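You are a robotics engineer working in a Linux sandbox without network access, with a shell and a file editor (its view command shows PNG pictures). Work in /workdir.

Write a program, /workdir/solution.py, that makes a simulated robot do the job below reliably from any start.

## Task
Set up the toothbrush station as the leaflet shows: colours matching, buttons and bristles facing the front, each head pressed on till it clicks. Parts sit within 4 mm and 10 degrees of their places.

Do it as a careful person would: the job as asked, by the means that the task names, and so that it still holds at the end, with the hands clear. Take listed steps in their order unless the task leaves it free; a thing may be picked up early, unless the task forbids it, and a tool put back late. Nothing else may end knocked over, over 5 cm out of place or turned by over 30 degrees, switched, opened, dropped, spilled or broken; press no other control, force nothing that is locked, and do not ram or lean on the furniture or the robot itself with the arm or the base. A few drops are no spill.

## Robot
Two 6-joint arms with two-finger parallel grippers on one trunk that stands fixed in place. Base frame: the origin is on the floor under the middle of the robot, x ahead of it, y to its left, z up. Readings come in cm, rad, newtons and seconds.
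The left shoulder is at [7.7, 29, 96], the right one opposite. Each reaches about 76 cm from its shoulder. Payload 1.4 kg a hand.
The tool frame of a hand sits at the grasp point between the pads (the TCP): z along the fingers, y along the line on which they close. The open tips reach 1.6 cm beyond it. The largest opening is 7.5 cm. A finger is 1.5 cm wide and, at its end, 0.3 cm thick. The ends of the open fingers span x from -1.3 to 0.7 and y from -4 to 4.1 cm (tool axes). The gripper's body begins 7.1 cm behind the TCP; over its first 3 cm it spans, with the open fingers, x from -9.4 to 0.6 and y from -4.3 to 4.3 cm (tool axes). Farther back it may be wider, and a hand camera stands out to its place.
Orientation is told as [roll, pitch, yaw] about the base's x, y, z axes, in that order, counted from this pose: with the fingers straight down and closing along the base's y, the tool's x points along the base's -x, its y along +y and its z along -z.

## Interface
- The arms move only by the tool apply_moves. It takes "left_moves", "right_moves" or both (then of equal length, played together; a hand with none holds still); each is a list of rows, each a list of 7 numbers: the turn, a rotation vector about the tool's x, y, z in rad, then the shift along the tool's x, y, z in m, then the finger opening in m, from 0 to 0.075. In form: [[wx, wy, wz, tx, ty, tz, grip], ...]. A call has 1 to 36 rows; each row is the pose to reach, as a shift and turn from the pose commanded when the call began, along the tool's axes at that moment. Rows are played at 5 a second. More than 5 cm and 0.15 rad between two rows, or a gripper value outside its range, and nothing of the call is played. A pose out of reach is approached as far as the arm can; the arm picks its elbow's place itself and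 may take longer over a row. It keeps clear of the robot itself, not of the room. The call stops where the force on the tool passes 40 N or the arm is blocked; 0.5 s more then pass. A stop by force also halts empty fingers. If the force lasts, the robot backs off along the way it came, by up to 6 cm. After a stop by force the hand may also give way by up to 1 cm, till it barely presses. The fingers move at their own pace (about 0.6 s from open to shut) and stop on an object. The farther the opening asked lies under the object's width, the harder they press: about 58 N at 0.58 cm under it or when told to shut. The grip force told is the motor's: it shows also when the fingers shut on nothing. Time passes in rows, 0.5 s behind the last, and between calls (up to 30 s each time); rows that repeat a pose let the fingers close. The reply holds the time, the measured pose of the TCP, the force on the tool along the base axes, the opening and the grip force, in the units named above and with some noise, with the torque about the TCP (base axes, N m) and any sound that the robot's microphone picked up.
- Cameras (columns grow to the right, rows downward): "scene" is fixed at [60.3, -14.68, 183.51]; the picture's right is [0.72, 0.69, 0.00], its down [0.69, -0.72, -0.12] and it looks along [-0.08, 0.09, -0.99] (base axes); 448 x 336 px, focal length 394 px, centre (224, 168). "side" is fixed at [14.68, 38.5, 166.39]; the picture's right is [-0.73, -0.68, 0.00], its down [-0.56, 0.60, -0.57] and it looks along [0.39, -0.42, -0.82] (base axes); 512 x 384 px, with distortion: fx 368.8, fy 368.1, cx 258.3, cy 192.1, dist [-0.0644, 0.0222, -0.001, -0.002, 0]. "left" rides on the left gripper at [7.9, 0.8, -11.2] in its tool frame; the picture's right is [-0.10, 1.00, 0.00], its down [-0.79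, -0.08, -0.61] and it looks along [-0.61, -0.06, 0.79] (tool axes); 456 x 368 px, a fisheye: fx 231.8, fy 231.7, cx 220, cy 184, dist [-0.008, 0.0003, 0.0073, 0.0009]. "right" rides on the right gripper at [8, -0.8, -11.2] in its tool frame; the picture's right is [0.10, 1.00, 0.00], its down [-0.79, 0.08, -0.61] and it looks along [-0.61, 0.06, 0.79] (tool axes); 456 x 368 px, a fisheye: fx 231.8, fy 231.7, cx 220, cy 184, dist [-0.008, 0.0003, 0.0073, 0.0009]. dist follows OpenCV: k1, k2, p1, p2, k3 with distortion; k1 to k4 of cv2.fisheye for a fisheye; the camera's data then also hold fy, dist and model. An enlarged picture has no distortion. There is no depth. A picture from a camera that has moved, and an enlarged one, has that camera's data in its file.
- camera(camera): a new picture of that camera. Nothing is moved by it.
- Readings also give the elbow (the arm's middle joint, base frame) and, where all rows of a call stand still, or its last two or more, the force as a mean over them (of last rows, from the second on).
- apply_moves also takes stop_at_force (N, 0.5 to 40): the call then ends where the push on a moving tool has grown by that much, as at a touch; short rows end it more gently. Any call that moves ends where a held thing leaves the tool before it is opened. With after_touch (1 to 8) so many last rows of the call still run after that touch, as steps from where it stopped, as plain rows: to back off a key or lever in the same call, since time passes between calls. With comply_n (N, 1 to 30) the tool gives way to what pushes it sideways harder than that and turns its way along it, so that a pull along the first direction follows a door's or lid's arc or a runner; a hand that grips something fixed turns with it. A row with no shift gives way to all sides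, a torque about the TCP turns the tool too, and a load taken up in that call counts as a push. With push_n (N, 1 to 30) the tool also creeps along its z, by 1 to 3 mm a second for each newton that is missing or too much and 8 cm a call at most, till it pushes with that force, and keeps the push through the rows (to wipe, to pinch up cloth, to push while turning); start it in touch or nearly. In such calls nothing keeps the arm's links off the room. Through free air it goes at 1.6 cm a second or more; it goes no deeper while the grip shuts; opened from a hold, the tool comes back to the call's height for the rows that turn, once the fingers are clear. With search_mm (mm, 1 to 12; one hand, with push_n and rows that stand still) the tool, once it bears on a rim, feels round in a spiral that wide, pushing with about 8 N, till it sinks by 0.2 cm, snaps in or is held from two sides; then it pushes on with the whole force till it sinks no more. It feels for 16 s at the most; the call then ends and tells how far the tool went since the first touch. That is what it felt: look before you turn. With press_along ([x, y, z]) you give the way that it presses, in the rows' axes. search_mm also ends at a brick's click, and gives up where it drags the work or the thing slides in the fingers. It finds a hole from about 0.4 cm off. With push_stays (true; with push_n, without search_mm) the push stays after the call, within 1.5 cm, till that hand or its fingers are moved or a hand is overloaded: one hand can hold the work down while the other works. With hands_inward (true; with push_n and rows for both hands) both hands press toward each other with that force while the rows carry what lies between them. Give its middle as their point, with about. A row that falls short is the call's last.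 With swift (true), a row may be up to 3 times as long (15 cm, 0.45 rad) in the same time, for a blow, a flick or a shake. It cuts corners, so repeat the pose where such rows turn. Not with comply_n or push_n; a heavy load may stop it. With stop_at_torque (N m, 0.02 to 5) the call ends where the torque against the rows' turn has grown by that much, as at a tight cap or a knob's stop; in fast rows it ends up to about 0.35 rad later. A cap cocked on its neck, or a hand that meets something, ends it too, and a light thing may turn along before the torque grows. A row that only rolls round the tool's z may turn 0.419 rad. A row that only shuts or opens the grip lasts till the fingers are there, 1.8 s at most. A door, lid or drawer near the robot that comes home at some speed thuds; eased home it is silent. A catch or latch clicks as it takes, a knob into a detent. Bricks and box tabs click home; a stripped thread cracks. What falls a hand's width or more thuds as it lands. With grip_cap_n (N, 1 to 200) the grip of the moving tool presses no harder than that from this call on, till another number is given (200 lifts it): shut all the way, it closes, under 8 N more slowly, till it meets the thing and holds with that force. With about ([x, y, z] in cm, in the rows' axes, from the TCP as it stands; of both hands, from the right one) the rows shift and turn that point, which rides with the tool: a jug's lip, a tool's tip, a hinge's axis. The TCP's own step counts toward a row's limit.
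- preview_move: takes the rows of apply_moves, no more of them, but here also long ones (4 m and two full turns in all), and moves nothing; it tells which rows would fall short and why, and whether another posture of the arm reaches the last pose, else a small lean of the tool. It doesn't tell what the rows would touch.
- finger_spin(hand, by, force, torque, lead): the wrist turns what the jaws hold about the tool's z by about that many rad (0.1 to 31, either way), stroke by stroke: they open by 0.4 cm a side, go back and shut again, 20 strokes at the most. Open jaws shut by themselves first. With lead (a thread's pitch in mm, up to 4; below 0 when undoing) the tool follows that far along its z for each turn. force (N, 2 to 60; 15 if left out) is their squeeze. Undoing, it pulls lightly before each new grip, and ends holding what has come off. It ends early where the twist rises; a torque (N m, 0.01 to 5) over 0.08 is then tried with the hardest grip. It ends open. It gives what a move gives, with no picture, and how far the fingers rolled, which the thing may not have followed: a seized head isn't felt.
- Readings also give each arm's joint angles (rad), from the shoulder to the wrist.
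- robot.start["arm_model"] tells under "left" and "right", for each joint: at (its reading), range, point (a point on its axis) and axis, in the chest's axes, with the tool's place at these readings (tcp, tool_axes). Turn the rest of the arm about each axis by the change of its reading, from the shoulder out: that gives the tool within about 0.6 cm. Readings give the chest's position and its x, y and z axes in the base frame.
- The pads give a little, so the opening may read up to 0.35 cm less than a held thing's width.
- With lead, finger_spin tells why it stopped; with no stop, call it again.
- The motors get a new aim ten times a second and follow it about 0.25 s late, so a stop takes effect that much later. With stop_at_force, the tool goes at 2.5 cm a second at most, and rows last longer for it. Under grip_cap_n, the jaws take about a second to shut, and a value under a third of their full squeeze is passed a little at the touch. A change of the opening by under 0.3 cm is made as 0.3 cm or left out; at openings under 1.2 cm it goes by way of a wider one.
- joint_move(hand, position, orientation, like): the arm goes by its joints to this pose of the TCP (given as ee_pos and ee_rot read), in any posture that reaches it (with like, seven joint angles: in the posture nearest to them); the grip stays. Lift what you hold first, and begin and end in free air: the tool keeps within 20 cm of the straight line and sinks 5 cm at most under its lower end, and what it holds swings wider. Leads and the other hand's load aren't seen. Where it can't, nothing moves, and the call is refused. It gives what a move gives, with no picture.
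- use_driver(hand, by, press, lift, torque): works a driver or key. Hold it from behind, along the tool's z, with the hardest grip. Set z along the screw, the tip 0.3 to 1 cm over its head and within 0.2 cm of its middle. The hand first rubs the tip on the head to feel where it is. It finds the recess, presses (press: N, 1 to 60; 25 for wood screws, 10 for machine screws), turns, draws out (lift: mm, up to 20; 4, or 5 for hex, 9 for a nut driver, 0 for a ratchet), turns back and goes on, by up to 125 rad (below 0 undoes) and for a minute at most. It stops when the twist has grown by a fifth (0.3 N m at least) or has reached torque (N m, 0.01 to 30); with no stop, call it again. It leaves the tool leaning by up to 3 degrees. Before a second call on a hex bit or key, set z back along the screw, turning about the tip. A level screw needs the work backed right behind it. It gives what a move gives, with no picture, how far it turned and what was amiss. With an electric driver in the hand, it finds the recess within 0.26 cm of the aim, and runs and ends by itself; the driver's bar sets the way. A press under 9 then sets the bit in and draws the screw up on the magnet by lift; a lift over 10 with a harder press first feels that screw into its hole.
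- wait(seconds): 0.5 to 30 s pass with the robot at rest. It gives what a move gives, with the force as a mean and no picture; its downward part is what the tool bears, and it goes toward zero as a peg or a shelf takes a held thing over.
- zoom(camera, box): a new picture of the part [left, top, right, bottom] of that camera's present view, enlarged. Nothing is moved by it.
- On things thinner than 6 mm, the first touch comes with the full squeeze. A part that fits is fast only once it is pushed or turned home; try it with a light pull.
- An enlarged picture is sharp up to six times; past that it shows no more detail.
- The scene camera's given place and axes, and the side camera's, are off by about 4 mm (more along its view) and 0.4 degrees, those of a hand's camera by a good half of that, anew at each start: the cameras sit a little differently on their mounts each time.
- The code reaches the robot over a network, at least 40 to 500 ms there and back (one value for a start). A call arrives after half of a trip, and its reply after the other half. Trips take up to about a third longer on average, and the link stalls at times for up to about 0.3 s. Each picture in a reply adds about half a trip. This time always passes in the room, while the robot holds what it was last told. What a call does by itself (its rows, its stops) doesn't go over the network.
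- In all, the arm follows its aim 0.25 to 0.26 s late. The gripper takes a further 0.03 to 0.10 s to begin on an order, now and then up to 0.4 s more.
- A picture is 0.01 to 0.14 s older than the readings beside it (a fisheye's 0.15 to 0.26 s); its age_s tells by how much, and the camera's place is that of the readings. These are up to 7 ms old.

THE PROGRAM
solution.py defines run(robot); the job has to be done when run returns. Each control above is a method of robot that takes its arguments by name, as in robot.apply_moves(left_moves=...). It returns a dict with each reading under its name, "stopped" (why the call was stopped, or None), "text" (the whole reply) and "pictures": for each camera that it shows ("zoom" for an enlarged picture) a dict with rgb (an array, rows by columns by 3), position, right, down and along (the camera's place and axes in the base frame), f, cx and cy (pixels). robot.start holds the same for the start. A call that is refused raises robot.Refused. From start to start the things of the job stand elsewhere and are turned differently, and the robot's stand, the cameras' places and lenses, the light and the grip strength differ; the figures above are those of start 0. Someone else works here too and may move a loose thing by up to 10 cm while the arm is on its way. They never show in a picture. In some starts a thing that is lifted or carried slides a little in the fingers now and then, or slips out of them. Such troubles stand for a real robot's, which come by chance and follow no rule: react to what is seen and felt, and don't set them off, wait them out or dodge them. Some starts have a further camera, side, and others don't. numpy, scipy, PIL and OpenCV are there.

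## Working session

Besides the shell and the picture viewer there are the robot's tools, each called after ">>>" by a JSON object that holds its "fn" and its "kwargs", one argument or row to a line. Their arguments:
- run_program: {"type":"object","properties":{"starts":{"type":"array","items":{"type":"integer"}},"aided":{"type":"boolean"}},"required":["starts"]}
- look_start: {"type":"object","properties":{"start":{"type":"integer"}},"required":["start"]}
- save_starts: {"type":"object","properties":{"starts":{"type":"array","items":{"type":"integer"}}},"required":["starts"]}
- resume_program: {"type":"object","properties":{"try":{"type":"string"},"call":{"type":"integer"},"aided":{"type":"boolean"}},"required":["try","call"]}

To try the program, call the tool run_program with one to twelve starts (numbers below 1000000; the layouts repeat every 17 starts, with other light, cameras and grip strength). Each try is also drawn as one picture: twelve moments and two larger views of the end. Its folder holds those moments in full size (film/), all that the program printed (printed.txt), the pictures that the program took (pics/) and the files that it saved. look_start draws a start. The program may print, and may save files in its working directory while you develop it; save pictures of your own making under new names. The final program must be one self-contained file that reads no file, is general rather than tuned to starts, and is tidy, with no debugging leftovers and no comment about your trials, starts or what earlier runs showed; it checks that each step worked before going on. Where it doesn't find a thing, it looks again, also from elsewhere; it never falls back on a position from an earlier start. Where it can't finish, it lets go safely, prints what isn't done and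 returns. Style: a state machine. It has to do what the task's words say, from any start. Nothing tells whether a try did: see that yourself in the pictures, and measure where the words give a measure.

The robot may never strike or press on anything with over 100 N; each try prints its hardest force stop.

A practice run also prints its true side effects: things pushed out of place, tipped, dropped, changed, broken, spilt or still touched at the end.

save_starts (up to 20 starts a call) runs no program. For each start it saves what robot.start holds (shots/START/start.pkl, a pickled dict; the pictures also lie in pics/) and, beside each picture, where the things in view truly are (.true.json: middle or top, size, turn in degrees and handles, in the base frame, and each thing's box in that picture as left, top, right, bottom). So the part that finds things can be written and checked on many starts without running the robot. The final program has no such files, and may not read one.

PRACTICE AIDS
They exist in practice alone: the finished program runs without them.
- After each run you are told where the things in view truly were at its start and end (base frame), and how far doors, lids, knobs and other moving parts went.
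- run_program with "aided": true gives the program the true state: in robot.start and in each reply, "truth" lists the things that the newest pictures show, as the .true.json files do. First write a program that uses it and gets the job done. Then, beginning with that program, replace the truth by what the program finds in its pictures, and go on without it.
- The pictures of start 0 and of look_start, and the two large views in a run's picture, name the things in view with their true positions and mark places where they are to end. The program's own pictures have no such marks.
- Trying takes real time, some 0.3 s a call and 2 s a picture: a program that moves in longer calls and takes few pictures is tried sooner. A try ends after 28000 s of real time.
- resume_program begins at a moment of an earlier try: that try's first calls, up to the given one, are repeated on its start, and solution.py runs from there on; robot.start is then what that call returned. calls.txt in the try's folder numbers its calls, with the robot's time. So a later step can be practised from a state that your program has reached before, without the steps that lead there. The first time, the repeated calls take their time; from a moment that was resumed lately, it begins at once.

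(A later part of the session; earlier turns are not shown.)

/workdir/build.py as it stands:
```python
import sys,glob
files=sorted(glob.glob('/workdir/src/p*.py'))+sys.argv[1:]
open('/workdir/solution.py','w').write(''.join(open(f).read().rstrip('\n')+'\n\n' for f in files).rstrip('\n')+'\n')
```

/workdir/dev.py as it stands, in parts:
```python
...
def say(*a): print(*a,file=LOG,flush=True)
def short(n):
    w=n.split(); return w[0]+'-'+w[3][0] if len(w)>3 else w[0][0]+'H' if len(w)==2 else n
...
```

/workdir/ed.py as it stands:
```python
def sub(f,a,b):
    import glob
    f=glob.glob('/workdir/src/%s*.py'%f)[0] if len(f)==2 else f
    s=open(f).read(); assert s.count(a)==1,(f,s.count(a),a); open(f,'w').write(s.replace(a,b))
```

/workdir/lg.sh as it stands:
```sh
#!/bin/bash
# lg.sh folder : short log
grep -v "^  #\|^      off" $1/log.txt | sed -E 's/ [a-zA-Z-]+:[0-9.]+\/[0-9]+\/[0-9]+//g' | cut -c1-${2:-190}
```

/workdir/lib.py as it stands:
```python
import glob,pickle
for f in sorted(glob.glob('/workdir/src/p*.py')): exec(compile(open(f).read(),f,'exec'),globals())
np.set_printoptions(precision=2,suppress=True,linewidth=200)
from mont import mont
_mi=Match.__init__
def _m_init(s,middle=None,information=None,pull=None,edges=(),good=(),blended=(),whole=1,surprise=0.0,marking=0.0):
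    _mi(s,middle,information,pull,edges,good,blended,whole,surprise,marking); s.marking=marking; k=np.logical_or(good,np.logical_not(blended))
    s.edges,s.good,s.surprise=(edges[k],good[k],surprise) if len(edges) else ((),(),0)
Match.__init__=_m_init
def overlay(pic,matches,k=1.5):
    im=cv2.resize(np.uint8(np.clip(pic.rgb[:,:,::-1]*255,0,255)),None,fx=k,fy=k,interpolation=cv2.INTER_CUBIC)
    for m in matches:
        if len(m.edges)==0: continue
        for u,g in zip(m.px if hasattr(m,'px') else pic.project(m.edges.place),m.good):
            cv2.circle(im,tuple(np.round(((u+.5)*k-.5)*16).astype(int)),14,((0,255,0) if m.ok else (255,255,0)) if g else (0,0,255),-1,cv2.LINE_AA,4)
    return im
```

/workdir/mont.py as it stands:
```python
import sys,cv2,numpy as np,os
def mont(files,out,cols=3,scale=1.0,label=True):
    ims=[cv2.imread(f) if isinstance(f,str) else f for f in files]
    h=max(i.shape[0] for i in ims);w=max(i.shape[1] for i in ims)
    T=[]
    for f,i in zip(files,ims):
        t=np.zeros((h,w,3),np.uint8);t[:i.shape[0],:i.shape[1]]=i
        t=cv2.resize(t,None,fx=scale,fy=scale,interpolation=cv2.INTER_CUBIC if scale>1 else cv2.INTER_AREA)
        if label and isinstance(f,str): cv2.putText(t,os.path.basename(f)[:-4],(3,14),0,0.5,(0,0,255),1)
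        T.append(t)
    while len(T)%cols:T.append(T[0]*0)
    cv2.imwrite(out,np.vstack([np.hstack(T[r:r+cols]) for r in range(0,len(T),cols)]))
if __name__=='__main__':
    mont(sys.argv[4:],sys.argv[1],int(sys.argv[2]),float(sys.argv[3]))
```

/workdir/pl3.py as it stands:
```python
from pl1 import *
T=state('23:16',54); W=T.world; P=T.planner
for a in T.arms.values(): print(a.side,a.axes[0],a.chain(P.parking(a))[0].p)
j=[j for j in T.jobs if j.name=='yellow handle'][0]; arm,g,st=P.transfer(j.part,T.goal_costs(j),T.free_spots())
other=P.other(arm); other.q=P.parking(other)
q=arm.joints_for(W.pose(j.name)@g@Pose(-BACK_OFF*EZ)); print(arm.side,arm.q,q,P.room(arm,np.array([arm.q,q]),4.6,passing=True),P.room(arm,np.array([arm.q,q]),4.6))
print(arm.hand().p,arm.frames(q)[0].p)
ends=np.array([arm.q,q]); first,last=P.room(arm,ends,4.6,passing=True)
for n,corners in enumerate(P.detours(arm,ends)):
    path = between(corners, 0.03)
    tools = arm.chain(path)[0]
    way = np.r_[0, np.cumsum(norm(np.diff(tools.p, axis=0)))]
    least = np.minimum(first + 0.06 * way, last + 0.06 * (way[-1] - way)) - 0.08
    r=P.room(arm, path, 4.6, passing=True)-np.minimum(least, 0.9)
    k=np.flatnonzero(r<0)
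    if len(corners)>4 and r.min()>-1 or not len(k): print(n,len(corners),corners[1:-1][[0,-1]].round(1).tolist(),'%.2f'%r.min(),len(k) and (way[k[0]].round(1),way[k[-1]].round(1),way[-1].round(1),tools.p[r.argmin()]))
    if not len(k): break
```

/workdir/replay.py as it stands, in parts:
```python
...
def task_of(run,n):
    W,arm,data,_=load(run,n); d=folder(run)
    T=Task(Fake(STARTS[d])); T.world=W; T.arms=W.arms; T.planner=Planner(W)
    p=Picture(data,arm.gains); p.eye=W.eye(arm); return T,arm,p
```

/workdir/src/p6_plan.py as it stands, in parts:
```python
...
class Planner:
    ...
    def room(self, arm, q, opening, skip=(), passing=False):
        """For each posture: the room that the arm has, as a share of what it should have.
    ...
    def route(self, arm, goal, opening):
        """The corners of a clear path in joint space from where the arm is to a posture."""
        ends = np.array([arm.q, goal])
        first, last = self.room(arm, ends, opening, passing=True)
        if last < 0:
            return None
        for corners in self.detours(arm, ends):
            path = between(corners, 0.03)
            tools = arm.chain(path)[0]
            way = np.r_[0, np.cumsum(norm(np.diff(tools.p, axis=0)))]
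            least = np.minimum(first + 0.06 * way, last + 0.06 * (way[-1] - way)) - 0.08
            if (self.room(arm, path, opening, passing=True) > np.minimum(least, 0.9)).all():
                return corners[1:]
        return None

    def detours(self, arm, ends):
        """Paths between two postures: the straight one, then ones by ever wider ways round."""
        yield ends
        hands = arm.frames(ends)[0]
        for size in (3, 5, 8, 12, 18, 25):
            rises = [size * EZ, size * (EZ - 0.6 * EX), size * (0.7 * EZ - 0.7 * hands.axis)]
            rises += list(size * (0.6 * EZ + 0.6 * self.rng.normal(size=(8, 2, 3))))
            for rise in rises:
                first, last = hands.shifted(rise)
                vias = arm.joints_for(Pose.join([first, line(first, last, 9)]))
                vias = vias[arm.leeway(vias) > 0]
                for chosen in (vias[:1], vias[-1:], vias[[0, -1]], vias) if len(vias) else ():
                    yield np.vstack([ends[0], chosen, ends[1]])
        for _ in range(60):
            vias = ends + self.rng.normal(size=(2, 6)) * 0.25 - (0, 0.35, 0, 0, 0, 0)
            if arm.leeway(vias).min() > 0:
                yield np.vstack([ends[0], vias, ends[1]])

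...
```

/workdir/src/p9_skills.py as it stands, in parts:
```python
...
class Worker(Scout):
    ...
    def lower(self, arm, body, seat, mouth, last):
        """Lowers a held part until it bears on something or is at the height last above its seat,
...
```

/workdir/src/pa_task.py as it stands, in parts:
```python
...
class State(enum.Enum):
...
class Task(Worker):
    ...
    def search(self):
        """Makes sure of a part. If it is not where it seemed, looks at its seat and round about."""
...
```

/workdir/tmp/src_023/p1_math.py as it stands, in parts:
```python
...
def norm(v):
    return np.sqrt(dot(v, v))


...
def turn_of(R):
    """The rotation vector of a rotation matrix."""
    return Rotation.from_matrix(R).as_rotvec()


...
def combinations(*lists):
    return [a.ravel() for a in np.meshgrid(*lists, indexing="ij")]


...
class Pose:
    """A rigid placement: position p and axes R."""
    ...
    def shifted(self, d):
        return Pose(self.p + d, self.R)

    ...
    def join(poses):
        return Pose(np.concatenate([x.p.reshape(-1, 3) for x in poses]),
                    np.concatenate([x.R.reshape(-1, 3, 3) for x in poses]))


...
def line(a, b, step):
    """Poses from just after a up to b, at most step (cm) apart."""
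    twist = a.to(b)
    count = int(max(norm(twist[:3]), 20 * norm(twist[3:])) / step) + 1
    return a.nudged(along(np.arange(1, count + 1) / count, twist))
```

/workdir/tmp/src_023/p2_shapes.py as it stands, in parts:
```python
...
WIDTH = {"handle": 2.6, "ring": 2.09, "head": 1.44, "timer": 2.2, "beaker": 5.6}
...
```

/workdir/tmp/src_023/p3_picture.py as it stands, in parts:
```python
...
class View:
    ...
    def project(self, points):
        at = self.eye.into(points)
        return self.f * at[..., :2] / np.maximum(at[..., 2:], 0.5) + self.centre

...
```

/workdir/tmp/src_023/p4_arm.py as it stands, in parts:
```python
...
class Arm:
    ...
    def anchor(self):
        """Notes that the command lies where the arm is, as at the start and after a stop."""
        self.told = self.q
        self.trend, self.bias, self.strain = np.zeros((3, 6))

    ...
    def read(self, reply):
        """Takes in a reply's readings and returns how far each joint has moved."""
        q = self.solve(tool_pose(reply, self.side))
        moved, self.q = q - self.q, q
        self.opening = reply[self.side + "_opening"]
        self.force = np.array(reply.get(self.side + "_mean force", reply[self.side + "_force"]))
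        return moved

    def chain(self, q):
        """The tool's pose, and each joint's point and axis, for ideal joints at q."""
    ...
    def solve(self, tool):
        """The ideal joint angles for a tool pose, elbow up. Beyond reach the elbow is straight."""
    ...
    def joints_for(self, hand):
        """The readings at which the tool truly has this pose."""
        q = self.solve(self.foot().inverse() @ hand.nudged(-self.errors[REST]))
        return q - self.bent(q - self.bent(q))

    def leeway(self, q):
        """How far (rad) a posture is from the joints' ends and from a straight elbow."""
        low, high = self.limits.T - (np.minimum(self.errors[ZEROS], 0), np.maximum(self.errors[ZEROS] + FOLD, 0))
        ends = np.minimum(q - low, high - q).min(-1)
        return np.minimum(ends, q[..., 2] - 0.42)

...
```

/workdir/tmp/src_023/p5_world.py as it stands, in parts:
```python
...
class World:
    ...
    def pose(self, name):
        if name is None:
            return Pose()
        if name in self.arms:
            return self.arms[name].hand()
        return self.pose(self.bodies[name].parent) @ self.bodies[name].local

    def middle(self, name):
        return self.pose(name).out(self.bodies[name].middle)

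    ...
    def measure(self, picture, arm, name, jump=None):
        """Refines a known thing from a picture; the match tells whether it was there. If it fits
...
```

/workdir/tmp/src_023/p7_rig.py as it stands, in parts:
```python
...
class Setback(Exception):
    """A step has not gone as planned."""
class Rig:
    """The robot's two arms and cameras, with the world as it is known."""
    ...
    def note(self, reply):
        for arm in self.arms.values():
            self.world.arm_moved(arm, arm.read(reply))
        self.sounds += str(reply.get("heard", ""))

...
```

```bash
cd /workdir && python3 - <<'EOF'
from ed import sub
sub('p6','''        """The corners of a clear path in joint space from where the arm is to a posture."""
        ends = np.array([arm.q, goal])
        first, last = self.room(arm, ends, opening, passing=True)
        if last < 0:
            return None
        for corners in self.detours(arm, ends):
''','''        """The corners of a clear path in joint space from where the arm is to a posture: the
        first with room to spare, else the roomiest. None if there is none."""
        ends = np.array([arm.q, goal])
        first, last = self.room(arm, ends, opening, passing=True)
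        best, best_room = None, min(first, last, 0.55) - 0.08
        for corners in self.detours(arm, ends) if last >= 0 else ():
''')
sub('p6','''            if (self.room(arm, path, opening, passing=True) > np.minimum(least, 0.9)).all():
                return corners[1:]
        return None
''','''            room = self.room(arm, path, opening, passing=True)
            if (room > np.minimum(least, 0.9)).all():
                return corners[1:]
            if room.min() > best_room and (room > np.minimum(least, 0.5)).all():
                best, best_room = corners[1:], room.min()
        return best
''')
sub('p6','''                first, last = hands.shifted(rise)
                vias = arm.joints_for(Pose.join([first, line(first, last, 9)]))
                vias = vias[arm.leeway(vias) > 0]
                for chosen in (vias[:1], vias[-1:], vias[[0, -1]], vias) if len(vias) else ():
                    yield np.vstack([ends[0], chosen, ends[1]])
''','''                up, down = hands.shifted(rise)
                straight = Pose.join([line(hands[0], up, 5), line(up, down, 9), line(down, hands[1], 5)])[:-1]
                for vias in map(arm.joints_for, (up, down, hands.shifted(rise), straight)):
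                    if np.any(arm.leeway(vias) > 0):
                        yield np.vstack([ends[0], vias[arm.leeway(vias) > 0], ends[1]])
''')
EOF
python3 pl3.py | sed 's/np.float64//g' | tail -3
```

```text
90 9 [[0.9, 0.7, 2.2, -1.0, 2.4, 0.3], [-0.0, 1.0, 1.0, 1.4, 1.7, 0.0]] -0.94 ((1.3), (16.2), (51.4), array([44.62,  1.91, 82.41]))
94 11 [[0.9, 0.5, 2.3, -0.9, 2.4, 0.4], [0.0, 1.0, 1.0, 1.4, 1.7, 0.1]] -0.01 ((2.9), (2.9), (51.6), array([43.27,  2.27, 86.11]))
117 8 [[0.9, 0.5, 2.4, -0.9, 2.4, 0.3], [0.1, 0.6, 1.2, 1.2, 1.7, 0.2]] 0.08 0
```

```bash
cd /workdir && cat > xdrop.py <<'EOF'
MOST_SETBACKS=16
DROP={'rng':None,'n':0,'state':''}
_send2=Rig.send
def _s2(self,arm,rows,**how):
    load=self.planner.load(arm)
    if DROP['rng'] is None: DROP['rng']=np.random.default_rng(int(1000*abs(self.robot.start['left_ee_pos'][0])+100*abs(self.robot.start['right_ee_pos'][1])))
    rng=DROP['rng']; far=norm(rows.p[-1])>9
    if load and DROP['state'] in('carry','stage','fetch') and len(rows.p)>=6 and not how and DROP['n']<7 and rng.random()<(0.4 if far else 0.05):
        DROP['n']+=1; k=int(rng.integers(2,len(rows.p)-2)); R=Pose.join([rows[:k+2]]+[rows[k+1]]*2)[:36]
        g=np.where(np.arange(len(R.p))<k,0,min(WIDTH[load.kind]+1.5,7.5))
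        reply=self.robot.apply_moves(**{arm.side+'_moves':np.c_[turn_of(R.R),R.p/100,g/100].round(6).tolist()}); self.note(reply)
        if reply['stopped']: arm.anchor()
        else: arm.told=arm.solve(arm.chain(arm.told)[0]@R[-1])
        say('   INJECTED',short(load.name),'at',self.world.middle(load.name),self.world.pose(load.name).axis); self.steady=False
        try: _send2(self,arm,Pose(np.zeros((3,3))))
        except Setback: pass
        raise Setback('injected: the held thing left the tool')
    return _send2(self,arm,rows,**how)
Rig.send=_s2
def _wrap2(name):
    f=getattr(Task,name)
    def g(self): DROP['state']=name; return f(self)
    setattr(Task,name,g)
for _st in State:
    if _st is not State.END: _wrap2(_st.name.lower())
EOF
python3 build.py dev.py xdrop.py
```

```text
(no output)
```

>>> {"fn": "run_program", "kwargs": {
  "starts": [0,1,3,5,7,8,10,11],
  "aided": true
}}

```text
start 0: the program ran to its end; ended at 975 s after 493 calls; force stops 0; side effects: brush handle pink on the floor; picture: runs/024_start0/film.png
truly, at the start (base frame, cm): toothbrush handle middle [53.0, 26.4, 77.0], turned -90.0 degrees; name ring middle [47.0, -19.5, 76.5], turned -90.0 degrees; toothbrush handle middle [53.0, 20.2, 77.0], turned -90.0 degrees; name ring middle [59.0, -19.5, 76.5], turned -90.0 degrees; toothbrush handle middle [53.0, 32.6, 77.0], turned -90.0 degrees; name ring middle [53.0, -19.5, 76.5], turned -90.0 degrees; sand timer middle [64.8, -32.9, 78.3], turned -176.0 degrees; rinsing beaker middle [49.3, -31.9, 79.6], turned -19.0 degrees; brush head middle [58.8, -26.0, 78.9], turned -80.0 degrees; brush head middle [52.8, -26.0, 78.9], turned -98.0 degrees; brush head middle [46.8, -26.0, 78.9], turned -86.0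 degrees; toothbrush station middle [52.0, -1.0, 76.7], turned -90.0 degrees; toothbrush board middle [53.0, -1.0, 75.4], turned -90.0 degrees
truly, at the end (base frame, cm): toothbrush handle middle [53.0, 26.4, 77.0], turned -90.0 degrees; name ring middle [47.0, -19.5, 76.5], turned -90.0 degrees; toothbrush handle middle [20.1, 35.8, 1.3], turned 126.0 degrees; name ring middle [59.0, -19.5, 76.5], turned -90.0 degrees; toothbrush handle middle [52.7, -0.9, 84.3], turned -94.0 degrees; name ring middle [53.0, -19.5, 76.5], turned -90.0 degrees; sand timer middle [64.8, -32.9, 78.3], turned -176.0 degrees; rinsing beaker middle [49.3, -31.9, 79.6], turned -19.0 degrees; brush head middle [58.8, -26.0, 78.9], turned -80.0 degrees; brush head middle [52.8, -26.0, 78.9], turned -98.0 degrees; brush head middle [46.8, -26.0, 78.9], turned -86.0 degrees; bathroom door middle [5.0, 66.9, 99.9], turned to 0.0 degrees (shut 0.0, open 100.0)
truly, parts that move: bathroom door turns from 0 (shut) to 100 (open) degrees: 0 at the start, 0 to 0 on the way, 0 at the end
Setback: injected: the held thing left the tool
Setback: injected: the held thing left the tool
Setback: injected: the held thing left the tool
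Setback: injected: the held thing left the tool
Not done: teal handle, pink handle, ring for the teal handle, ring for the pink handle, ring for the yellow handle, head for the teal handle, head for the pink handle, head for the yellow handle, timer, beaker

start 1: the program ran to its end; ended at 802 s after 425 calls; force stops 0; side effects: none; picture: runs/024_start1/film.png
truly, at the start (base frame, cm): toothbrush handle middle [48.0, 36.4, 77.0], turned -90.0 degrees; name ring middle [42.0, -9.5, 76.5], turned -90.0 degrees; toothbrush handle middle [48.0, 30.2, 77.0], turned -90.0 degrees; name ring middle [54.0, -9.5, 76.5], turned -90.0 degrees; toothbrush handle middle [48.0, 42.6, 77.0], turned -90.0 degrees; name ring middle [48.0, -9.5, 76.5], turned -90.0 degrees; sand timer middle [35.4, -26.5, 78.3], turned 125.0 degrees; rinsing beaker middle [65.9, -30.4, 76.7], turned 87.0 degrees; brush head middle [53.8, -16.0, 78.9], turned -80.0 degrees; brush head middle [47.8, -16.0, 78.9], turned -98.0 degrees; brush head middle [41.8, -16.0, 78.9], turned -86.0 degrees; toothbrush station middle [47.0, 9.0, 76.7], turned -90.0 degrees; toothbrush board middle [48.0, 9.0, 75.4], turned -90.0 degrees
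truly, at the end (base frame, cm): toothbrush handle middle [47.6, 19.5, 84.3], turned -93.0 degrees; name ring middle [42.0, -9.5, 76.5], turned -90.0 degrees; toothbrush handle middle [47.7, 14.3, 84.3], turned -92.0 degrees; name ring middle [54.0, -9.5, 76.5], turned -90.0 degrees; toothbrush handle middle [51.6, 31.1, 76.5], turned 159.0 degrees; name ring middle [48.0, -9.5, 76.5], turned -90.0 degrees; sand timer middle [35.4, -26.5, 78.3], turned 125.0 degrees; rinsing beaker middle [65.9, -30.4, 76.7], turned 87.0 degrees; brush head middle [53.8, -16.0, 78.9], turned -80.0 degrees; brush head middle [47.8, -16.0, 78.9], turned -98.0 degrees; brush head middle [41.8, -16.0, 78.9], turned -86.0 degrees
Setback: injected: the held thing left the tool
Setback: injected: the held thing left the tool
Setback: injected: the held thing left the tool
Setback: the yellow handle has shifted
Setback: stopped in row 6 (left hand): the held thing left the tool; the commanded pose is now the measured one
Setback: the yellow handle has shifted
Setback: the yellow handle has shifted
Setback: the yellow handle has shifted
Setback: the yellow handle has shifted
Setback: the yellow handle has shifted
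Not done: yellow handle, ring for the teal handle, ring for the pink handle, ring for the yellow handle, head for the teal handle, head for the pink handle, head for the yellow handle, timer, beaker

start 3: the program ran to its end; ended at 557 s after 226 calls; force stops 0; side effects: none; picture: runs/024_start3/film.png
truly, at the start (base frame, cm): toothbrush handle middle [43.0, 41.4, 77.0], turned -90.0 degrees; name ring middle [37.0, -4.5, 76.5], turned -90.0 degrees; toothbrush handle middle [43.0, 35.2, 77.0], turned -90.0 degrees; name ring middle [49.0, -4.5, 76.5], turned -90.0 degrees; toothbrush handle middle [43.0, 47.6, 77.0], turned -90.0 degrees; name ring middle [43.0, -4.5, 76.5], turned -90.0 degrees; sand timer middle [45.8, -17.1, 79.5], turned 89.0 degrees; rinsing beaker middle [29.4, -19.1, 78.4], turned -91.0 degrees; brush head middle [48.8, -11.0, 78.9], turned -80.0 degrees; brush head middle [42.8, -11.0, 78.9], turned -98.0 degrees; brush head middle [36.8, -11.0, 78.9], turned -86.0 degrees; toothbrush station middle [42.0, 14.0, 76.7], turned -90.0 degrees; toothbrush board middle [43.0, 14.0, 75.4], turned -90.0 degrees; toothbrush leaflet middle [73.0, 17.8, 87.3], turned -89.0 degrees
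truly, at the end (base frame, cm): toothbrush handle middle [44.7, 38.3, 76.5], turned 91.0 degrees; name ring middle [37.0, -4.5, 76.5], turned -90.0 degrees; toothbrush handle middle [42.9, 35.0, 77.0], turned -90.0 degrees; name ring middle [49.0, -4.5, 76.5], turned -90.0 degrees; toothbrush handle middle [42.5, 14.1, 84.3], turned -91.0 degrees; name ring middle [43.0, -4.5, 76.5], turned -90.0 degrees; sand timer middle [45.8, -17.1, 79.5], turned 89.0 degrees; rinsing beaker middle [29.4, -19.1, 78.4], turned -91.0 degrees; brush head middle [48.8, -11.0, 78.9], turned -80.0 degrees; brush head middle [42.8, -11.0, 78.9], turned -98.0 degrees; brush head middle [36.8, -11.0, 78.9], turned -86.0 degrees; toothbrush station middle [42.0, 14.0, 76.7], turned -90.0 degrees; toothbrush board middle [43.0, 14.0, 75.4], turned -90.0 degrees
Setback: injected: the held thing left the tool
Not done: teal handle, pink handle, ring for the teal handle, ring for the pink handle, ring for the yellow handle, head for the teal handle, head for the pink handle, head for the yellow handle, timer, beaker

start 5: the program ran to its end; ended at 556 s after 236 calls; force stops 0; side effects: none; picture: runs/024_start5/film.png
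truly, at the start (base frame, cm): toothbrush handle middle [43.0, 36.4, 77.0], turned -90.0 degrees; name ring middle [37.0, -9.5, 76.5], turned -90.0 degrees; toothbrush handle middle [43.0, 30.2, 77.0], turned -90.0 degrees; name ring middle [49.0, -9.5, 76.5], turned -90.0 degrees; toothbrush handle middle [43.0, 42.6, 77.0], turned -90.0 degrees; name ring middle [43.0, -9.5, 76.5], turned -90.0 degrees; sand timer middle [29.3, -24.0, 78.3], turned 11.0 degrees; rinsing beaker middle [36.8, -23.9, 79.6], turned 150.0 degrees; brush head middle [48.8, -16.0, 78.9], turned -80.0 degrees; brush head middle [42.8, -16.0, 78.9], turned -98.0 degrees; brush head middle [36.8, -16.0, 78.9], turned -86.0 degrees; toothbrush station middle [42.0, 9.0, 76.7], turned -90.0 degrees; toothbrush board middle [43.0, 9.0, 75.4], turned -90.0 degrees; toothbrush leaflet middle [69.9, 21.3, 87.3], turned -80.0 degrees
truly, at the end (base frame, cm): toothbrush handle middle [42.5, 33.1, 76.5], turned -91.0 degrees; name ring middle [37.0, -9.5, 76.5], turned -90.0 degrees; toothbrush handle middle [43.0, 30.2, 77.0], turned -90.0 degrees; name ring middle [49.0, -9.5, 76.5], turned -90.0 degrees; toothbrush handle middle [44.2, 27.1, 76.5], turned -90.0 degrees; name ring middle [43.0, -9.5, 76.5], turned -90.0 degrees; sand timer middle [29.3, -24.0, 78.3], turned 11.0 degrees; rinsing beaker middle [36.8, -23.9, 79.6], turned 150.0 degrees; brush head middle [48.8, -16.0, 78.9], turned -80.0 degrees; brush head middle [42.8, -16.0, 78.9], turned -98.0 degrees; brush head middle [36.8, -16.0, 78.9], turned -86.0 degrees; toothbrush station middle [42.0, 9.0, 76.7], turned -90.0 degrees
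Setback: injected: the held thing left the tool
Setback: injected: the held thing left the tool
Not done: teal handle, pink handle, yellow handle, ring for the teal handle, ring for the pink handle, ring for the yellow handle, head for the teal handle, head for the pink handle, head for the yellow handle, timer, beaker

start 7: the program ran to its end; ended at 1299 s after 607 calls; force stops 0; side effects: none; picture: runs/024_start7/film.png
truly, at the start (base frame, cm): toothbrush handle middle [48.0, 26.4, 77.0], turned -90.0 degrees; name ring middle [42.0, -19.5, 76.5], turned -90.0 degrees; toothbrush handle middle [48.0, 20.2, 77.0], turned -90.0 degrees; name ring middle [54.0, -19.5, 76.5], turned -90.0 degrees; toothbrush handle middle [48.0, 32.6, 77.0], turned -90.0 degrees; name ring middle [48.0, -19.5, 76.5], turned -90.0 degrees; sand timer middle [34.2, -31.4, 78.3], turned -40.0 degrees; rinsing beaker middle [66.8, -29.3, 76.7], turned -84.0 degrees; brush head middle [53.8, -26.0, 78.9], turned -80.0 degrees; brush head middle [47.8, -26.0, 78.9], turned -98.0 degrees; brush head middle [41.8, -26.0, 78.9], turned -86.0 degrees; bathroom door middle [0.0, 66.9, 99.9], turned to 0.0 degrees (shut 0.0, open 100.0)
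truly, at the end (base frame, cm): toothbrush handle middle [47.5, 9.5, 84.3], turned -91.0 degrees; name ring middle [47.5, 9.5, 90.1], turned -105.0 degrees; toothbrush handle middle [47.5, 4.3, 84.3], turned -89.0 degrees; name ring middle [53.9, -4.4, 75.6], turned -74.0 degrees; toothbrush handle middle [47.6, -0.9, 84.3], turned -90.0 degrees; name ring middle [47.7, -0.9, 90.1], turned -60.0 degrees; sand timer middle [34.2, -31.4, 78.3], turned -40.0 degrees; rinsing beaker middle [66.8, -29.3, 76.7], turned -84.0 degrees; brush head middle [53.8, -26.0, 78.9], turned -80.0 degrees; brush head middle [47.8, -26.0, 78.9], turned -98.0 degrees; brush head middle [41.8, -26.0, 78.9], turned -86.0 degrees; bathroom door middle [0.0, 66.9, 99.9], turned to 0.0 degrees (shut 0.0, open 100.0)
truly, parts that move: bathroom door turns from 0 (shut) to 100 (open) degrees: 0 at the start, 0 to 0 on the way, 0 at the end
Setback: injected: the held thing left the tool
Setback: the ring for the teal handle is not where it was
Setback: injected: the held thing left the tool
Setback: the ring for the pink handle is not where it was
Setback: the ring for the pink handle is not where it was
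Setback: the ring for the pink handle is not where it was
Setback: the ring for the pink handle is not where it was
Not done: ring for the pink handle, head for the teal handle, head for the pink handle, head for the yellow handle, timer, beaker

start 8: the program ran to its end; ended at 684 s after 315 calls; force stops 0; side effects: brush handle yellow on the floor; picture: runs/024_start8/film.png
truly, at the start (base frame, cm): toothbrush handle middle [58.0, 26.4, 77.0], turned -90.0 degrees; name ring middle [52.0, -19.5, 76.5], turned -90.0 degrees; toothbrush handle middle [58.0, 20.2, 77.0], turned -90.0 degrees; name ring middle [64.0, -19.5, 76.5], turned -90.0 degrees; toothbrush handle middle [58.0, 32.6, 77.0], turned -90.0 degrees; name ring middle [58.0, -19.5, 76.5], turned -90.0 degrees; sand timer middle [44.5, -29.0, 78.3], turned 19.0 degrees; rinsing beaker middle [65.6, -34.2, 79.6], turned 5.0 degrees; brush head middle [63.8, -26.0, 78.9], turned -80.0 degrees; brush head middle [57.8, -26.0, 78.9], turned -98.0 degrees; brush head middle [51.8, -26.0, 78.9], turned -86.0 degrees; toothbrush station middle [57.0, -1.0, 76.7], turned -90.0 degrees; toothbrush board middle [58.0, -1.0, 75.4], turned -90.0 degrees
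truly, at the end (base frame, cm): toothbrush handle middle [58.0, 26.4, 77.0], turned -90.0 degrees; name ring middle [52.0, -19.5, 76.5], turned -90.0 degrees; toothbrush handle middle [58.0, 20.2, 77.0], turned -90.0 degrees; name ring middle [64.0, -19.5, 76.5], turned -90.0 degrees; toothbrush handle middle [12.3, -52.1, 1.3], turned -26.0 degrees; name ring middle [58.0, -19.5, 76.5], turned -90.0 degrees; sand timer middle [44.5, -29.0, 78.3], turned 19.0 degrees; rinsing beaker middle [65.6, -34.2, 79.6], turned 6.0 degrees; brush head middle [63.8, -26.0, 78.9], turned -80.0 degrees; brush head middle [57.8, -26.0, 78.9], turned -98.0 degrees; brush head middle [51.8, -26.0, 78.9], turned -86.0 degrees; bathroom door middle [10.0, 66.9, 99.9], turned to 0.0 degrees (shut 0.0, open 100.0)
truly, parts that move: bathroom door turns from 0 (shut) to 100 (open) degrees: 0 at the start, 0 to 0 on the way, 0 at the end
Setback: injected: the held thing left the tool
Setback: injected: the held thing left the tool
Setback: injected: the held thing left the tool
Not done: teal handle, pink handle, yellow handle, ring for the teal handle, ring for the pink handle, ring for the yellow handle, head for the teal handle, head for the pink handle, head for the yellow handle, timer, beaker

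start 10: the program ran to its end; ended at 566 s after 239 calls; force stops 0; side effects: none; picture: runs/024_start10/film.png
truly, at the start (base frame, cm): toothbrush handle middle [48.0, 31.4, 77.0], turned -90.0 degrees; name ring middle [42.0, -14.5, 76.5], turned -90.0 degrees; toothbrush handle middle [48.0, 25.2, 77.0], turned -90.0 degrees; name ring middle [54.0, -14.5, 76.5], turned -90.0 degrees; toothbrush handle middle [48.0, 37.6, 77.0], turned -90.0 degrees; name ring middle [48.0, -14.5, 76.5], turned -90.0 degrees; sand timer middle [51.1, -26.0, 79.5], turned 61.0 degrees; rinsing beaker middle [33.7, -16.7, 78.4], turned 9.0 degrees; brush head middle [53.8, -21.0, 78.9], turned -80.0 degrees; brush head middle [47.8, -21.0, 78.9], turned -98.0 degrees; brush head middle [41.8, -21.0, 78.9], turned -86.0 degrees; toothbrush station middle [47.0, 4.0, 76.7], turned -90.0 degrees; toothbrush board middle [48.0, 4.0, 75.4], turned -90.0 degrees
truly, at the end (base frame, cm): toothbrush handle middle [48.1, 28.3, 76.5], turned -89.0 degrees; name ring middle [42.0, -14.5, 76.5], turned -90.0 degrees; toothbrush handle middle [48.0, 25.2, 77.0], turned -90.0 degrees; name ring middle [54.0, -14.5, 76.5], turned -90.0 degrees; toothbrush handle middle [47.7, 4.0, 84.3], turned -90.0 degrees; name ring middle [48.0, -14.5, 76.5], turned -90.0 degrees; sand timer middle [51.1, -26.0, 79.5], turned 61.0 degrees; rinsing beaker middle [33.7, -16.7, 78.4], turned 9.0 degrees; brush head middle [53.8, -21.0, 78.9], turned -80.0 degrees; brush head middle [47.8, -21.0, 78.9], turned -98.0 degrees; brush head middle [41.8, -21.0, 78.9], turned -86.0 degrees; bathroom door middle [0.0, 71.9, 99.9], turned to 0.0 degrees (shut 0.0, open 100.0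)
truly, parts that move: bathroom door turns from 0 (shut) to 100 (open) degrees: 0 at the start, 0 to 0 on the way, 0 at the end
Setback: injected: the held thing left the tool
Not done: teal handle, pink handle, ring for the teal handle, ring for the pink handle, ring for the yellow handle, head for the teal handle, head for the pink handle, head for the yellow handle, timer, beaker

start 11: the program ran to its end; ended at 592 s after 307 calls; force stops 0; side effects: brush handle yellow on the floor; picture: runs/024_start11/film.png
truly, at the start (base frame, cm): toothbrush handle middle [53.0, 41.4, 77.0], turned -90.0 degrees; name ring middle [47.0, -4.5, 76.5], turned -90.0 degrees; toothbrush handle middle [53.0, 35.2, 77.0], turned -90.0 degrees; name ring middle [59.0, -4.5, 76.5], turned -90.0 degrees; toothbrush handle middle [53.0, 47.6, 77.0], turned -90.0 degrees; name ring middle [53.0, -4.5, 76.5], turned -90.0 degrees; sand timer middle [38.7, -8.3, 75.1], turned -90.0 degrees; rinsing beaker middle [51.4, -16.6, 79.6], turned -103.0 degrees; brush head middle [58.8, -11.0, 78.9], turned -80.0 degrees; brush head middle [52.8, -11.0, 78.9], turned -98.0 degrees; brush head middle [46.8, -11.0, 78.9], turned -86.0 degrees; toothbrush station middle [52.0, 14.0, 76.7], turned -90.0 degrees; toothbrush board middle [53.0, 14.0, 75.4], turned -90.0 degrees
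truly, at the end (base frame, cm): toothbrush handle middle [53.0, 41.4, 77.0], turned -90.0 degrees; name ring middle [47.0, -4.5, 76.5], turned -90.0 degrees; toothbrush handle middle [52.9, 35.2, 77.0], turned -90.0 degrees; name ring middle [59.0, -4.5, 76.5], turned -90.0 degrees; toothbrush handle middle [4.7, 36.4, 1.3], turned -80.0 degrees; name ring middle [53.0, -4.5, 76.5], turned -90.0 degrees; sand timer middle [38.7, -8.3, 75.1], turned -90.0 degrees; rinsing beaker middle [51.4, -16.6, 79.6], turned -103.0 degrees; brush head middle [58.8, -11.0, 78.9], turned -80.0 degrees; brush head middle [52.8, -11.0, 78.9], turned -98.0 degrees; brush head middle [46.8, -11.0, 78.9], turned -86.0 degrees
Setback: injected: the held thing left the tool
Not done: teal handle, pink handle, yellow handle, ring for the teal handle, ring for the pink handle, ring for the yellow handle, head for the teal handle, head for the pink handle, head for the yellow handle, timer, beaker
```

```bash
cd /workdir && for s in 0 1 3 5 7 8 10 11; do echo "--- $s"; ./lg.sh runs/024_start$s 150 | sed -n '/== PLAN/,$p' | grep -E "INJECTED|   plan|^    [a-zA-Z-]+ True \[|left the tool; " | uniq | head -22 | cut -c1-125; done
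```

```text
--- 0
   plan yH left h9.9 p90 y10 None
   INJECTED yH at [51.51 32.73 79.17] [ 1.    0.01 -0.  ]
    yH True [51.71 32.68 76.94] [1.   0.02 0.  ] [ 0.   -0.07 -1.  ]
   plan yH left h9.9 p90 y10 None
   INJECTED yH at [52.21  7.47 88.68] [0.4  0.02 0.92]
    yH True [54.22 10.41 79.73] [ 0.98 -0.18  0.  ] [ 0.15  0.81 -0.56]
   plan yH left h5.2 p105 y-60 (array([39.79, 14.35, 75.4 ]), array([-0.28, -0.96,  0.  ]))
   INJECTED yH at [38.28  6.41 78.85] [-0.23 -0.97 -0.  ]
    yH True [40.56  8.03 75.51] [ 0.02 -1.    0.  ] [ 0.85  0.02 -0.53]
   plan yH right h6.4 p45 y-220 None
   plan pH left h5.3 p95 y0 (array([37.72, 25.53, 75.32]), array([0.13, 0.99, 0.  ]))
    pH True [39.1  33.77 75.38] [ 0.13  0.99 -0.  ] [-0.19  0.02 -0.98]
   plan pH left h5.8 p70 y-10 None
   INJECTED pH at [44.26 24.68 84.53] [0.41 0.8  0.45]
--- 1
   plan tH left h4.4 p70 y10 None
   plan pH left h5.7 p75 y10 None
   plan pH left h6.7 p55 y20 None
   plan yH left h5.7 p75 y10 None
   INJECTED yH at [42.36 17.5  94.32] [0.37 0.01 0.93]
    yH True [43.2  27.25 76.64] [1.   0.05 0.01] [-0.05  0.98  0.18]
   plan yH left h7.4 p95 y-110 (array([52.07, 25.41, 76.53]), array([-0.05,  1.  ,  0.  ]))
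   INJECTED yH at [50.97 32.93 82.61] [ 0.07  1.   -0.01]
    yH True [49.82 31.76 76.7 ] [ 0.32  0.95 -0.01] [-0.1   0.04  0.99]
   plan yH left h10.1 p80 y-180 (array([26.21, 15.88, 75.56]), array([ 0.58, -0.81,  0.  ]))
   INJECTED yH at [49.59 31.65 79.71] [ 0.32  0.95 -0.02]
    yH True [49.99 31.49 76.76] [ 0.32  0.95 -0.01] [-0.48  0.17  0.86]
   plan yH left h10.0 p85 y-150 (array([29.13, 10.68, 75.48]), array([ 0.42, -0.91,  0.  ]))
   plan yH left h10.1 p80 y-200 (array([29.65, 15.42, 75.55]), array([ 0.34, -0.94,  0.  ]))
!!!! SETBACK stopped in row 6 (left hand): the held thing left the tool; the commanded pose is now the measured one
    yH True [49.84 31.65 76.8 ] [ 0.36  0.93 -0.01] [-0.71  0.28  0.65]
   plan yH left h10.2 p75 y-130 None
   plan yH left h8.8 p85 y-220 (array([32.32,  6.91, 75.36]), array([ 0.03, -1.  ,  0.  ]))
   plan yH left h8.8 p85 y-170 (array([32.77, 12.91, 75.53]), array([-0.04, -1.  ,  0.  ]))
   plan yH left h10.1 p80 y-220 (array([29.45, 18.37, 75.36]), array([ 0.36, -0.93,  0.  ]))
   plan yH left h8.7 p90 y-170 (array([33.33, 11.41, 75.53]), array([ 0.08, -1.  ,  0.  ]))
--- 3
   plan tH left h4.7 p70 y30 None
   INJECTED tH at [42.39 32.95 87.53] [0.7  0.02 0.71]
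    tH True [43.31 38.34 76.4 ] [ 1.    0.   -0.02] [0.   0.93 0.36]
   plan yH left h4.7 p70 y20 None
    tH True [43.3  38.37 76.52] [ 1.    0.02 -0.01] [0.01 0.2  0.98]
    tH True [43.14 38.32 76.59] [ 1.    0.04 -0.02] [0.02 0.06 1.  ]
    tH True [43.12 38.4  76.53] [ 1.    0.01 -0.02] [0.01 0.33 0.94]
    tH True [42.94 38.42 76.54] [ 1.    0.01 -0.02] [-0.01  0.95  0.3 ]
    tH True [42.94 38.41 76.52] [ 1.    0.01 -0.02] [0.01 0.59 0.8 ]
--- 5
   plan tH left h4.8 p65 y20 None
   INJECTED tH at [42.23 32.36 85.37] [0.92 0.01 0.39]
    tH True [41.06 33.31 76.56] [ 1.   -0.   -0.01] [-0.    0.87 -0.49]
   plan yH left h4.7 p70 y20 None
   INJECTED yH at [42.68 23.14 87.96] [ 0.61 -0.01  0.79]
    yH True [42.73 27.25 76.55] [1.   0.01 0.01] [ 0.01 -0.56 -0.83]
    tH True [41.01 33.29 76.54] [ 1. -0. -0.] [ 0.    0.87 -0.49]
    tH True [40.75 33.3  76.57] [1. 0. 0.] [ 0.    0.87 -0.5 ]
    tH True [40.75 33.3  76.57] [1. 0. 0.] [-0.    0.86 -0.5 ]
    tH True [40.55 33.36 76.56] [1. 0. 0.] [-0.    0.86 -0.51]
    tH True [40.56 33.34 76.58] [ 1.  0. -0.] [-0.    0.87 -0.5 ]
--- 7
   plan tH left h5.7 p75 y10 None
   plan pH left h5.7 p75 y0 None
   plan yH left h5.7 p75 y0 None
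   plan ring-t left h1.6 p40 y60 None
   INJECTED ring-t at [44.39  3.55 94.25] [-0.   -0.01  1.  ]
    ring-t True [47.13  9.81 89.43] [-0.  0.  1.] [1.   0.01 0.  ]
   plan ring-t left h1.6 p20 y-20 None
   plan ring-t left h1.6 p20 y-10 None
    ring-t True [44.15 -0.92 78.64] [-0.03 -0.01  1.  ] [0.61 0.79 0.03]
   plan ring-t right h1.7 p50 y-30 None
   plan ring-y right h1.6 p30 y-70 None
   plan ring-p right h1.6 p35 y60 None
   INJECTED ring-p at [51.14 -0.58 92.77] [-0.01  0.02  1.  ]
    ring-p True [47.46  4.56 89.5 ] [-0.  0.  1.] [1.   0.01 0.  ]
   plan ring-p left h1.6 p30 y-80 None
    ring-p True [47.36  4.6  89.56] [-0. -0.  1.] [1.   0.01 0.  ]
   plan ring-p left h1.6 p25 y-20 None
    ring-p True [47.36  4.72 89.52] [-0.  0.  1.] [1.   0.01 0.  ]
   plan ring-p left h1.6 p30 y-80 None
   plan ring-p left h1.6 p25 y-70 None
    ring-p True [47.32  4.63 89.53] [-0.  0.  1.] [1.   0.01 0.  ]
   plan ring-p left h1.6 p30 y-80 None
--- 8
   plan yH left h5.3 p95 y0 (array([44.43, 39.46, 75.01]), array([-0., -1.,  0.]))
   INJECTED yH at [44.69 31.44 76.23] [-0.01 -1.   -0.  ]
   INJECTED yH at [46.16 20.77 79.52] [-0.04 -1.   -0.01]
    yH True [36.7  27.39 75.38] [ 0.07 -1.    0.  ] [ 0.93  0.07 -0.37]
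   plan yH left h7.2 p55 y-60 None
   INJECTED yH at [56.9  -0.95 90.51] [ 0.   -0.03  1.  ]
--- 10
   plan tH left h5.7 p75 y10 None
   INJECTED tH at [47.45 25.65 85.6 ] [0.88 0.03 0.47]
    tH True [46.97 28.19 76.41] [1.   0.02 0.  ] [ 0.   -0.17 -0.99]
   plan yH left h5.7 p75 y10 None
    tH True [46.95 28.21 76.54] [1.   0.02 0.  ] [ 0.   -0.16 -0.99]
    tH True [46.77 28.24 76.54] [1.   0.03 0.  ] [ 0.01 -0.17 -0.99]
    tH True [46.78 28.24 76.55] [1.   0.03 0.  ] [ 0.01 -0.17 -0.99]
    tH True [46.52 28.25 76.55] [ 1.    0.03 -0.  ] [ 0.   -0.15 -0.99]
    tH True [46.53 28.26 76.49] [ 1.    0.03 -0.01] [-0.   -0.15 -0.99]
--- 11
   plan yH left h5.3 p95 y0 (array([39.12, 25.36, 75.11]), array([-0.05,  1.  ,  0.  ]))
    yH True [38.86 33.51 75.35] [-0.06  1.   -0.01] [-0.2  -0.02 -0.98]
   plan yH left h8.2 p55 y-20 None
   INJECTED yH at [45.23 23.93 86.05] [0.35 0.69 0.64]
```

```bash
cd /workdir && f10=$(ls runs/024_start10/v*.jpg | tail -1); f5=$(ls runs/024_start5/v*.jpg | tail -1); f1=$(ls runs/024_start1/v*.jpg | tail -1); f7=$(ls runs/024_start7/v*.jpg | tail -1); python3 mont.py tmp/m.png 2 0.8 $f10 $f5 $f1 $f7
```

```text
(no output)
```

View /workdir/tmp/m.png

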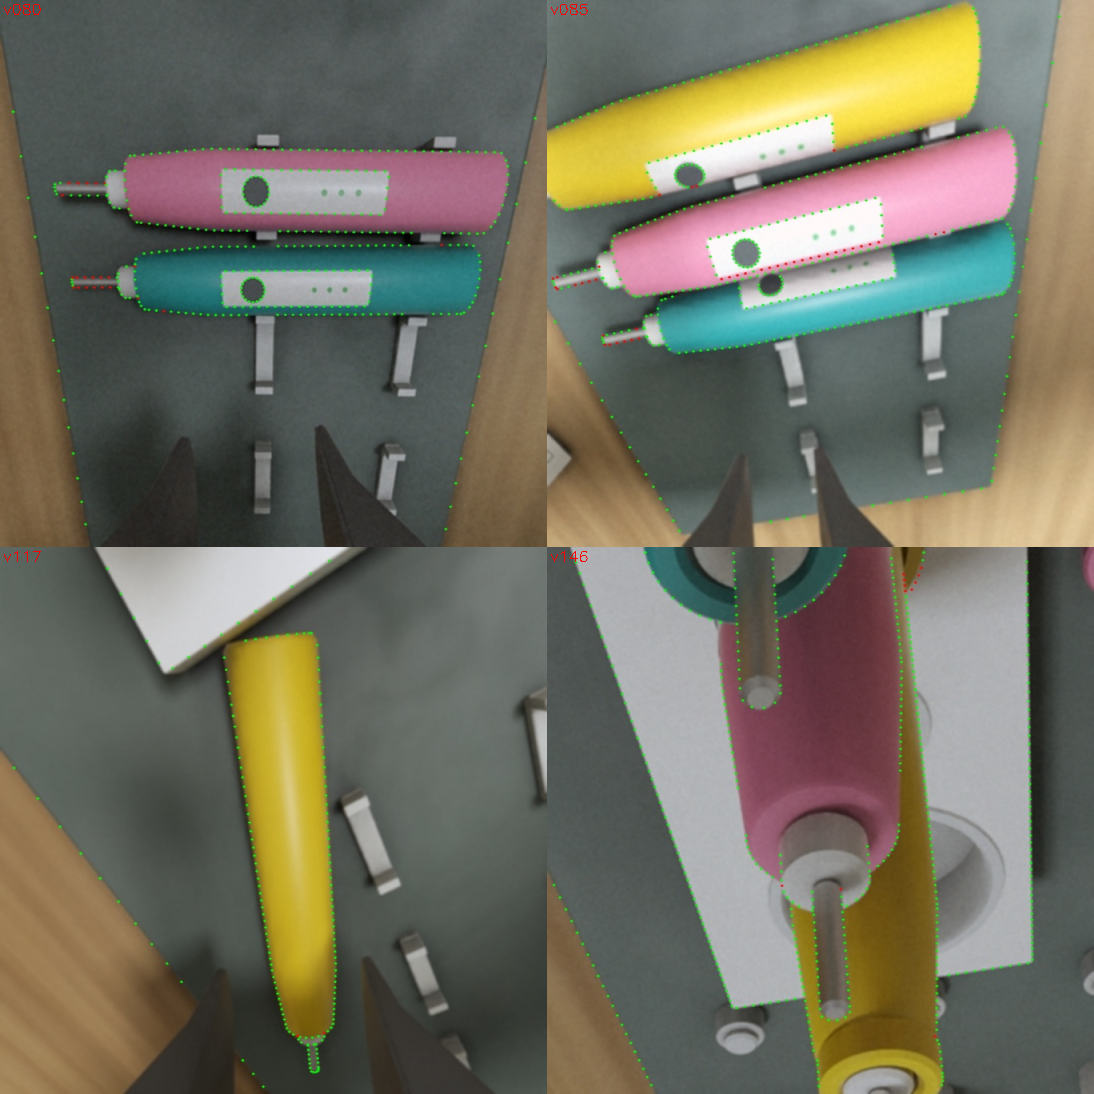

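```bash
cd /workdir && cat > dstat.py <<'EOF'
import glob,re,sys,numpy as np
for d in sorted(glob.glob('/workdir/runs/0[12][0-9]_*')):
    if int(d.split('/')[-1][:3])<int(sys.argv[1]): continue
    L=open(d+'/log.txt').read()
    if 'stopped in row' not in L or 'left the tool; ' not in L: continue
    out=[]
    for seg in L.split('   plan ')[1:]:
        w=seg.split(); 
        if 'grip_cap_n' not in seg: continue
        m=re.search(r'planned \[([^\]]*)\]',seg); p=float(w[3][1:])
        dep='%.1f'%(np.hypot(*map(float,m.group(1).split()[:2]))/max(abs(np.sin(np.radians(p))),.05)) if m else '?'
        out.append('%s:%s%s%s'%(w[0],dep,'' if w[5]=='None' else '*',' DROP' if 'SETBACK stopped in row' in seg and 'left the tool; ' in seg else ' inj' if 'INJECTED' in seg else ''))
    print(d.split('/')[-1],' | '.join(out))
EOF
python3 dstat.py 19
```

```text
020_start1 tH:1.0 | pH:0.3 | yH:1.0 DROP | yH:0.9* DROP | yH:1.1 DROP
021_start11 yH:1.0* | yH:1.2 | pH:0.9* | pH:1.3 | tH:0.9* | tH:1.2 | ring-t:1.0 | ring-y:1.0 | ring-p:1.0 | head-t:? DROP | head-p:0.6 | head-y:0.6 | head-t:1.7* | head-t:1.6 DROP | head-t:1.4 | timer:1.3 | beaker:0.0
021_start12 tH:1.0 | pH:1.0 | yH:1.0 DROP | yH:0.3 | yH:0.3 | ring-t:1.0 | ring-y:1.0 | ring-p:1.0 | head-t:0.6 | tH:0.3 | head-p:0.6 | head-y:0.6 | yH:0.3 | timer:1.1* | timer:1.4 | beaker:0.0* | beaker:0.0
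021_start4 yH:0.9* | yH:1.3 | pH:0.9* | pH:1.2 | tH:0.9* | tH:1.2 DROP | tH:1.1 DROP
021_start7 tH:1.0 | pH:1.0 | yH:1.0 | ring-t:1.0 | ring-y:1.0 | ring-p:1.0 | head-t:0.6 DROP | head-p:0.6 | head-y:0.6 | head-t:1.9* | head-t:0.6 | timer:0.2 | beaker:0.0* | beaker:0.0
023_start21 yH:0.9* DROP | yH:0.3 | pH:0.9* | pH:0.9 | tH:?* DROP | tH:0.9* | tH:1.0 | ring-t:1.0 | ring-y:1.0 | ring-p:1.0 | head-t:1.7 | head-p:1.8 | head-y:0.6 | timer:1.1* | timer:1.0 | beaker:0.0
023_start22 tH:1.1 DROP | tH:0.3 | tH:0.3 | pH:1.1 | yH:1.1 | ring-t:1.0 | ring-y:1.0 | ring-p:1.0 | head-t:0.6 | head-p:0.6 | head-y:0.6 | head-y:0.6 | timer:0.2 | beaker:0.0
023_start28 yH:?* DROP | yH:0.9* | pH:0.8* | pH:1.2 | tH:0.9* | tH:1.2 | yH:1.1* | yH:?* DROP | yH:1.0* | yH:1.1 DROP
023_start30 tH:1.1 | tH:0.3 | pH:1.1 | yH:1.1 | ring-t:1.0 | ring-y:1.0 | ring-p:1.0 | head-t:1.8 DROP | head-p:0.6 | head-y:0.6 | timer:0.2* | beaker:0.0*
024_start1 tH:0.3 | pH:1.0 | pH:0.3 | yH:1.0 inj | yH:0.9* inj | yH:?* inj | yH:?* DROP
```

```bash
cd /workdir && cat > cr.py <<'EOF'
from replay import *
def draw(run,n,out):
    T,arm,p=task_of(run,n); W=T.world; B=W.pose('board'); T.measure(arm,p,['board'])
    k=4; im=cv2.resize(np.uint8(np.clip(p.rgb[:,:,::-1]*255,0,255)),None,fx=k,fy=k,interpolation=cv2.INTER_CUBIC); pts=[]
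    for x in(-6.05,0.3):
        for y in(21.2,27.4,33.6):
            for lo,hi in(((-.4,-1.8,0),(.4,1.8,.5)),((-.4,-1.8,0),(.4,-1.4,1.8)),((-.4,1.4,0),(.4,1.8,1.8))):
                c=np.transpose(combinations(*zip(lo,hi)))+(x,y,0); u=(p.project(W.pose('board').out(c))+.5)*k-.5; pts+=list(u) if y>25 else []
                for i in range(8):
                    for j in range(i):
                        if bin(i^j).count('1')==1 and c[i,2]>0 and c[j,2]>0: cv2.line(im,tuple(u[i].astype(int)),tuple(u[j].astype(int)),(0,0,255),1,cv2.LINE_AA)
    a=np.maximum(np.min(pts,0).astype(int)-60,0); b=np.max(pts,0).astype(int)+60
    cv2.imwrite(out,im[a[1]:b[1],a[0]:b[0]])
draw('24:10',80,'tmp/a.png'); draw('24:5',85,'tmp/b.png')
EOF
python3 cr.py && python3 -c "
import cv2,numpy as np
a,b=cv2.imread('/workdir/tmp/a.png'),cv2.imread('/workdir/tmp/b.png'); h=max(len(a),len(b))
cv2.imwrite('/workdir/tmp/m.png',np.hstack([np.pad(x,((0,h-len(x)),(0,0),(0,0))) for x in (a,b)]))"
```

```text
(no output)
```

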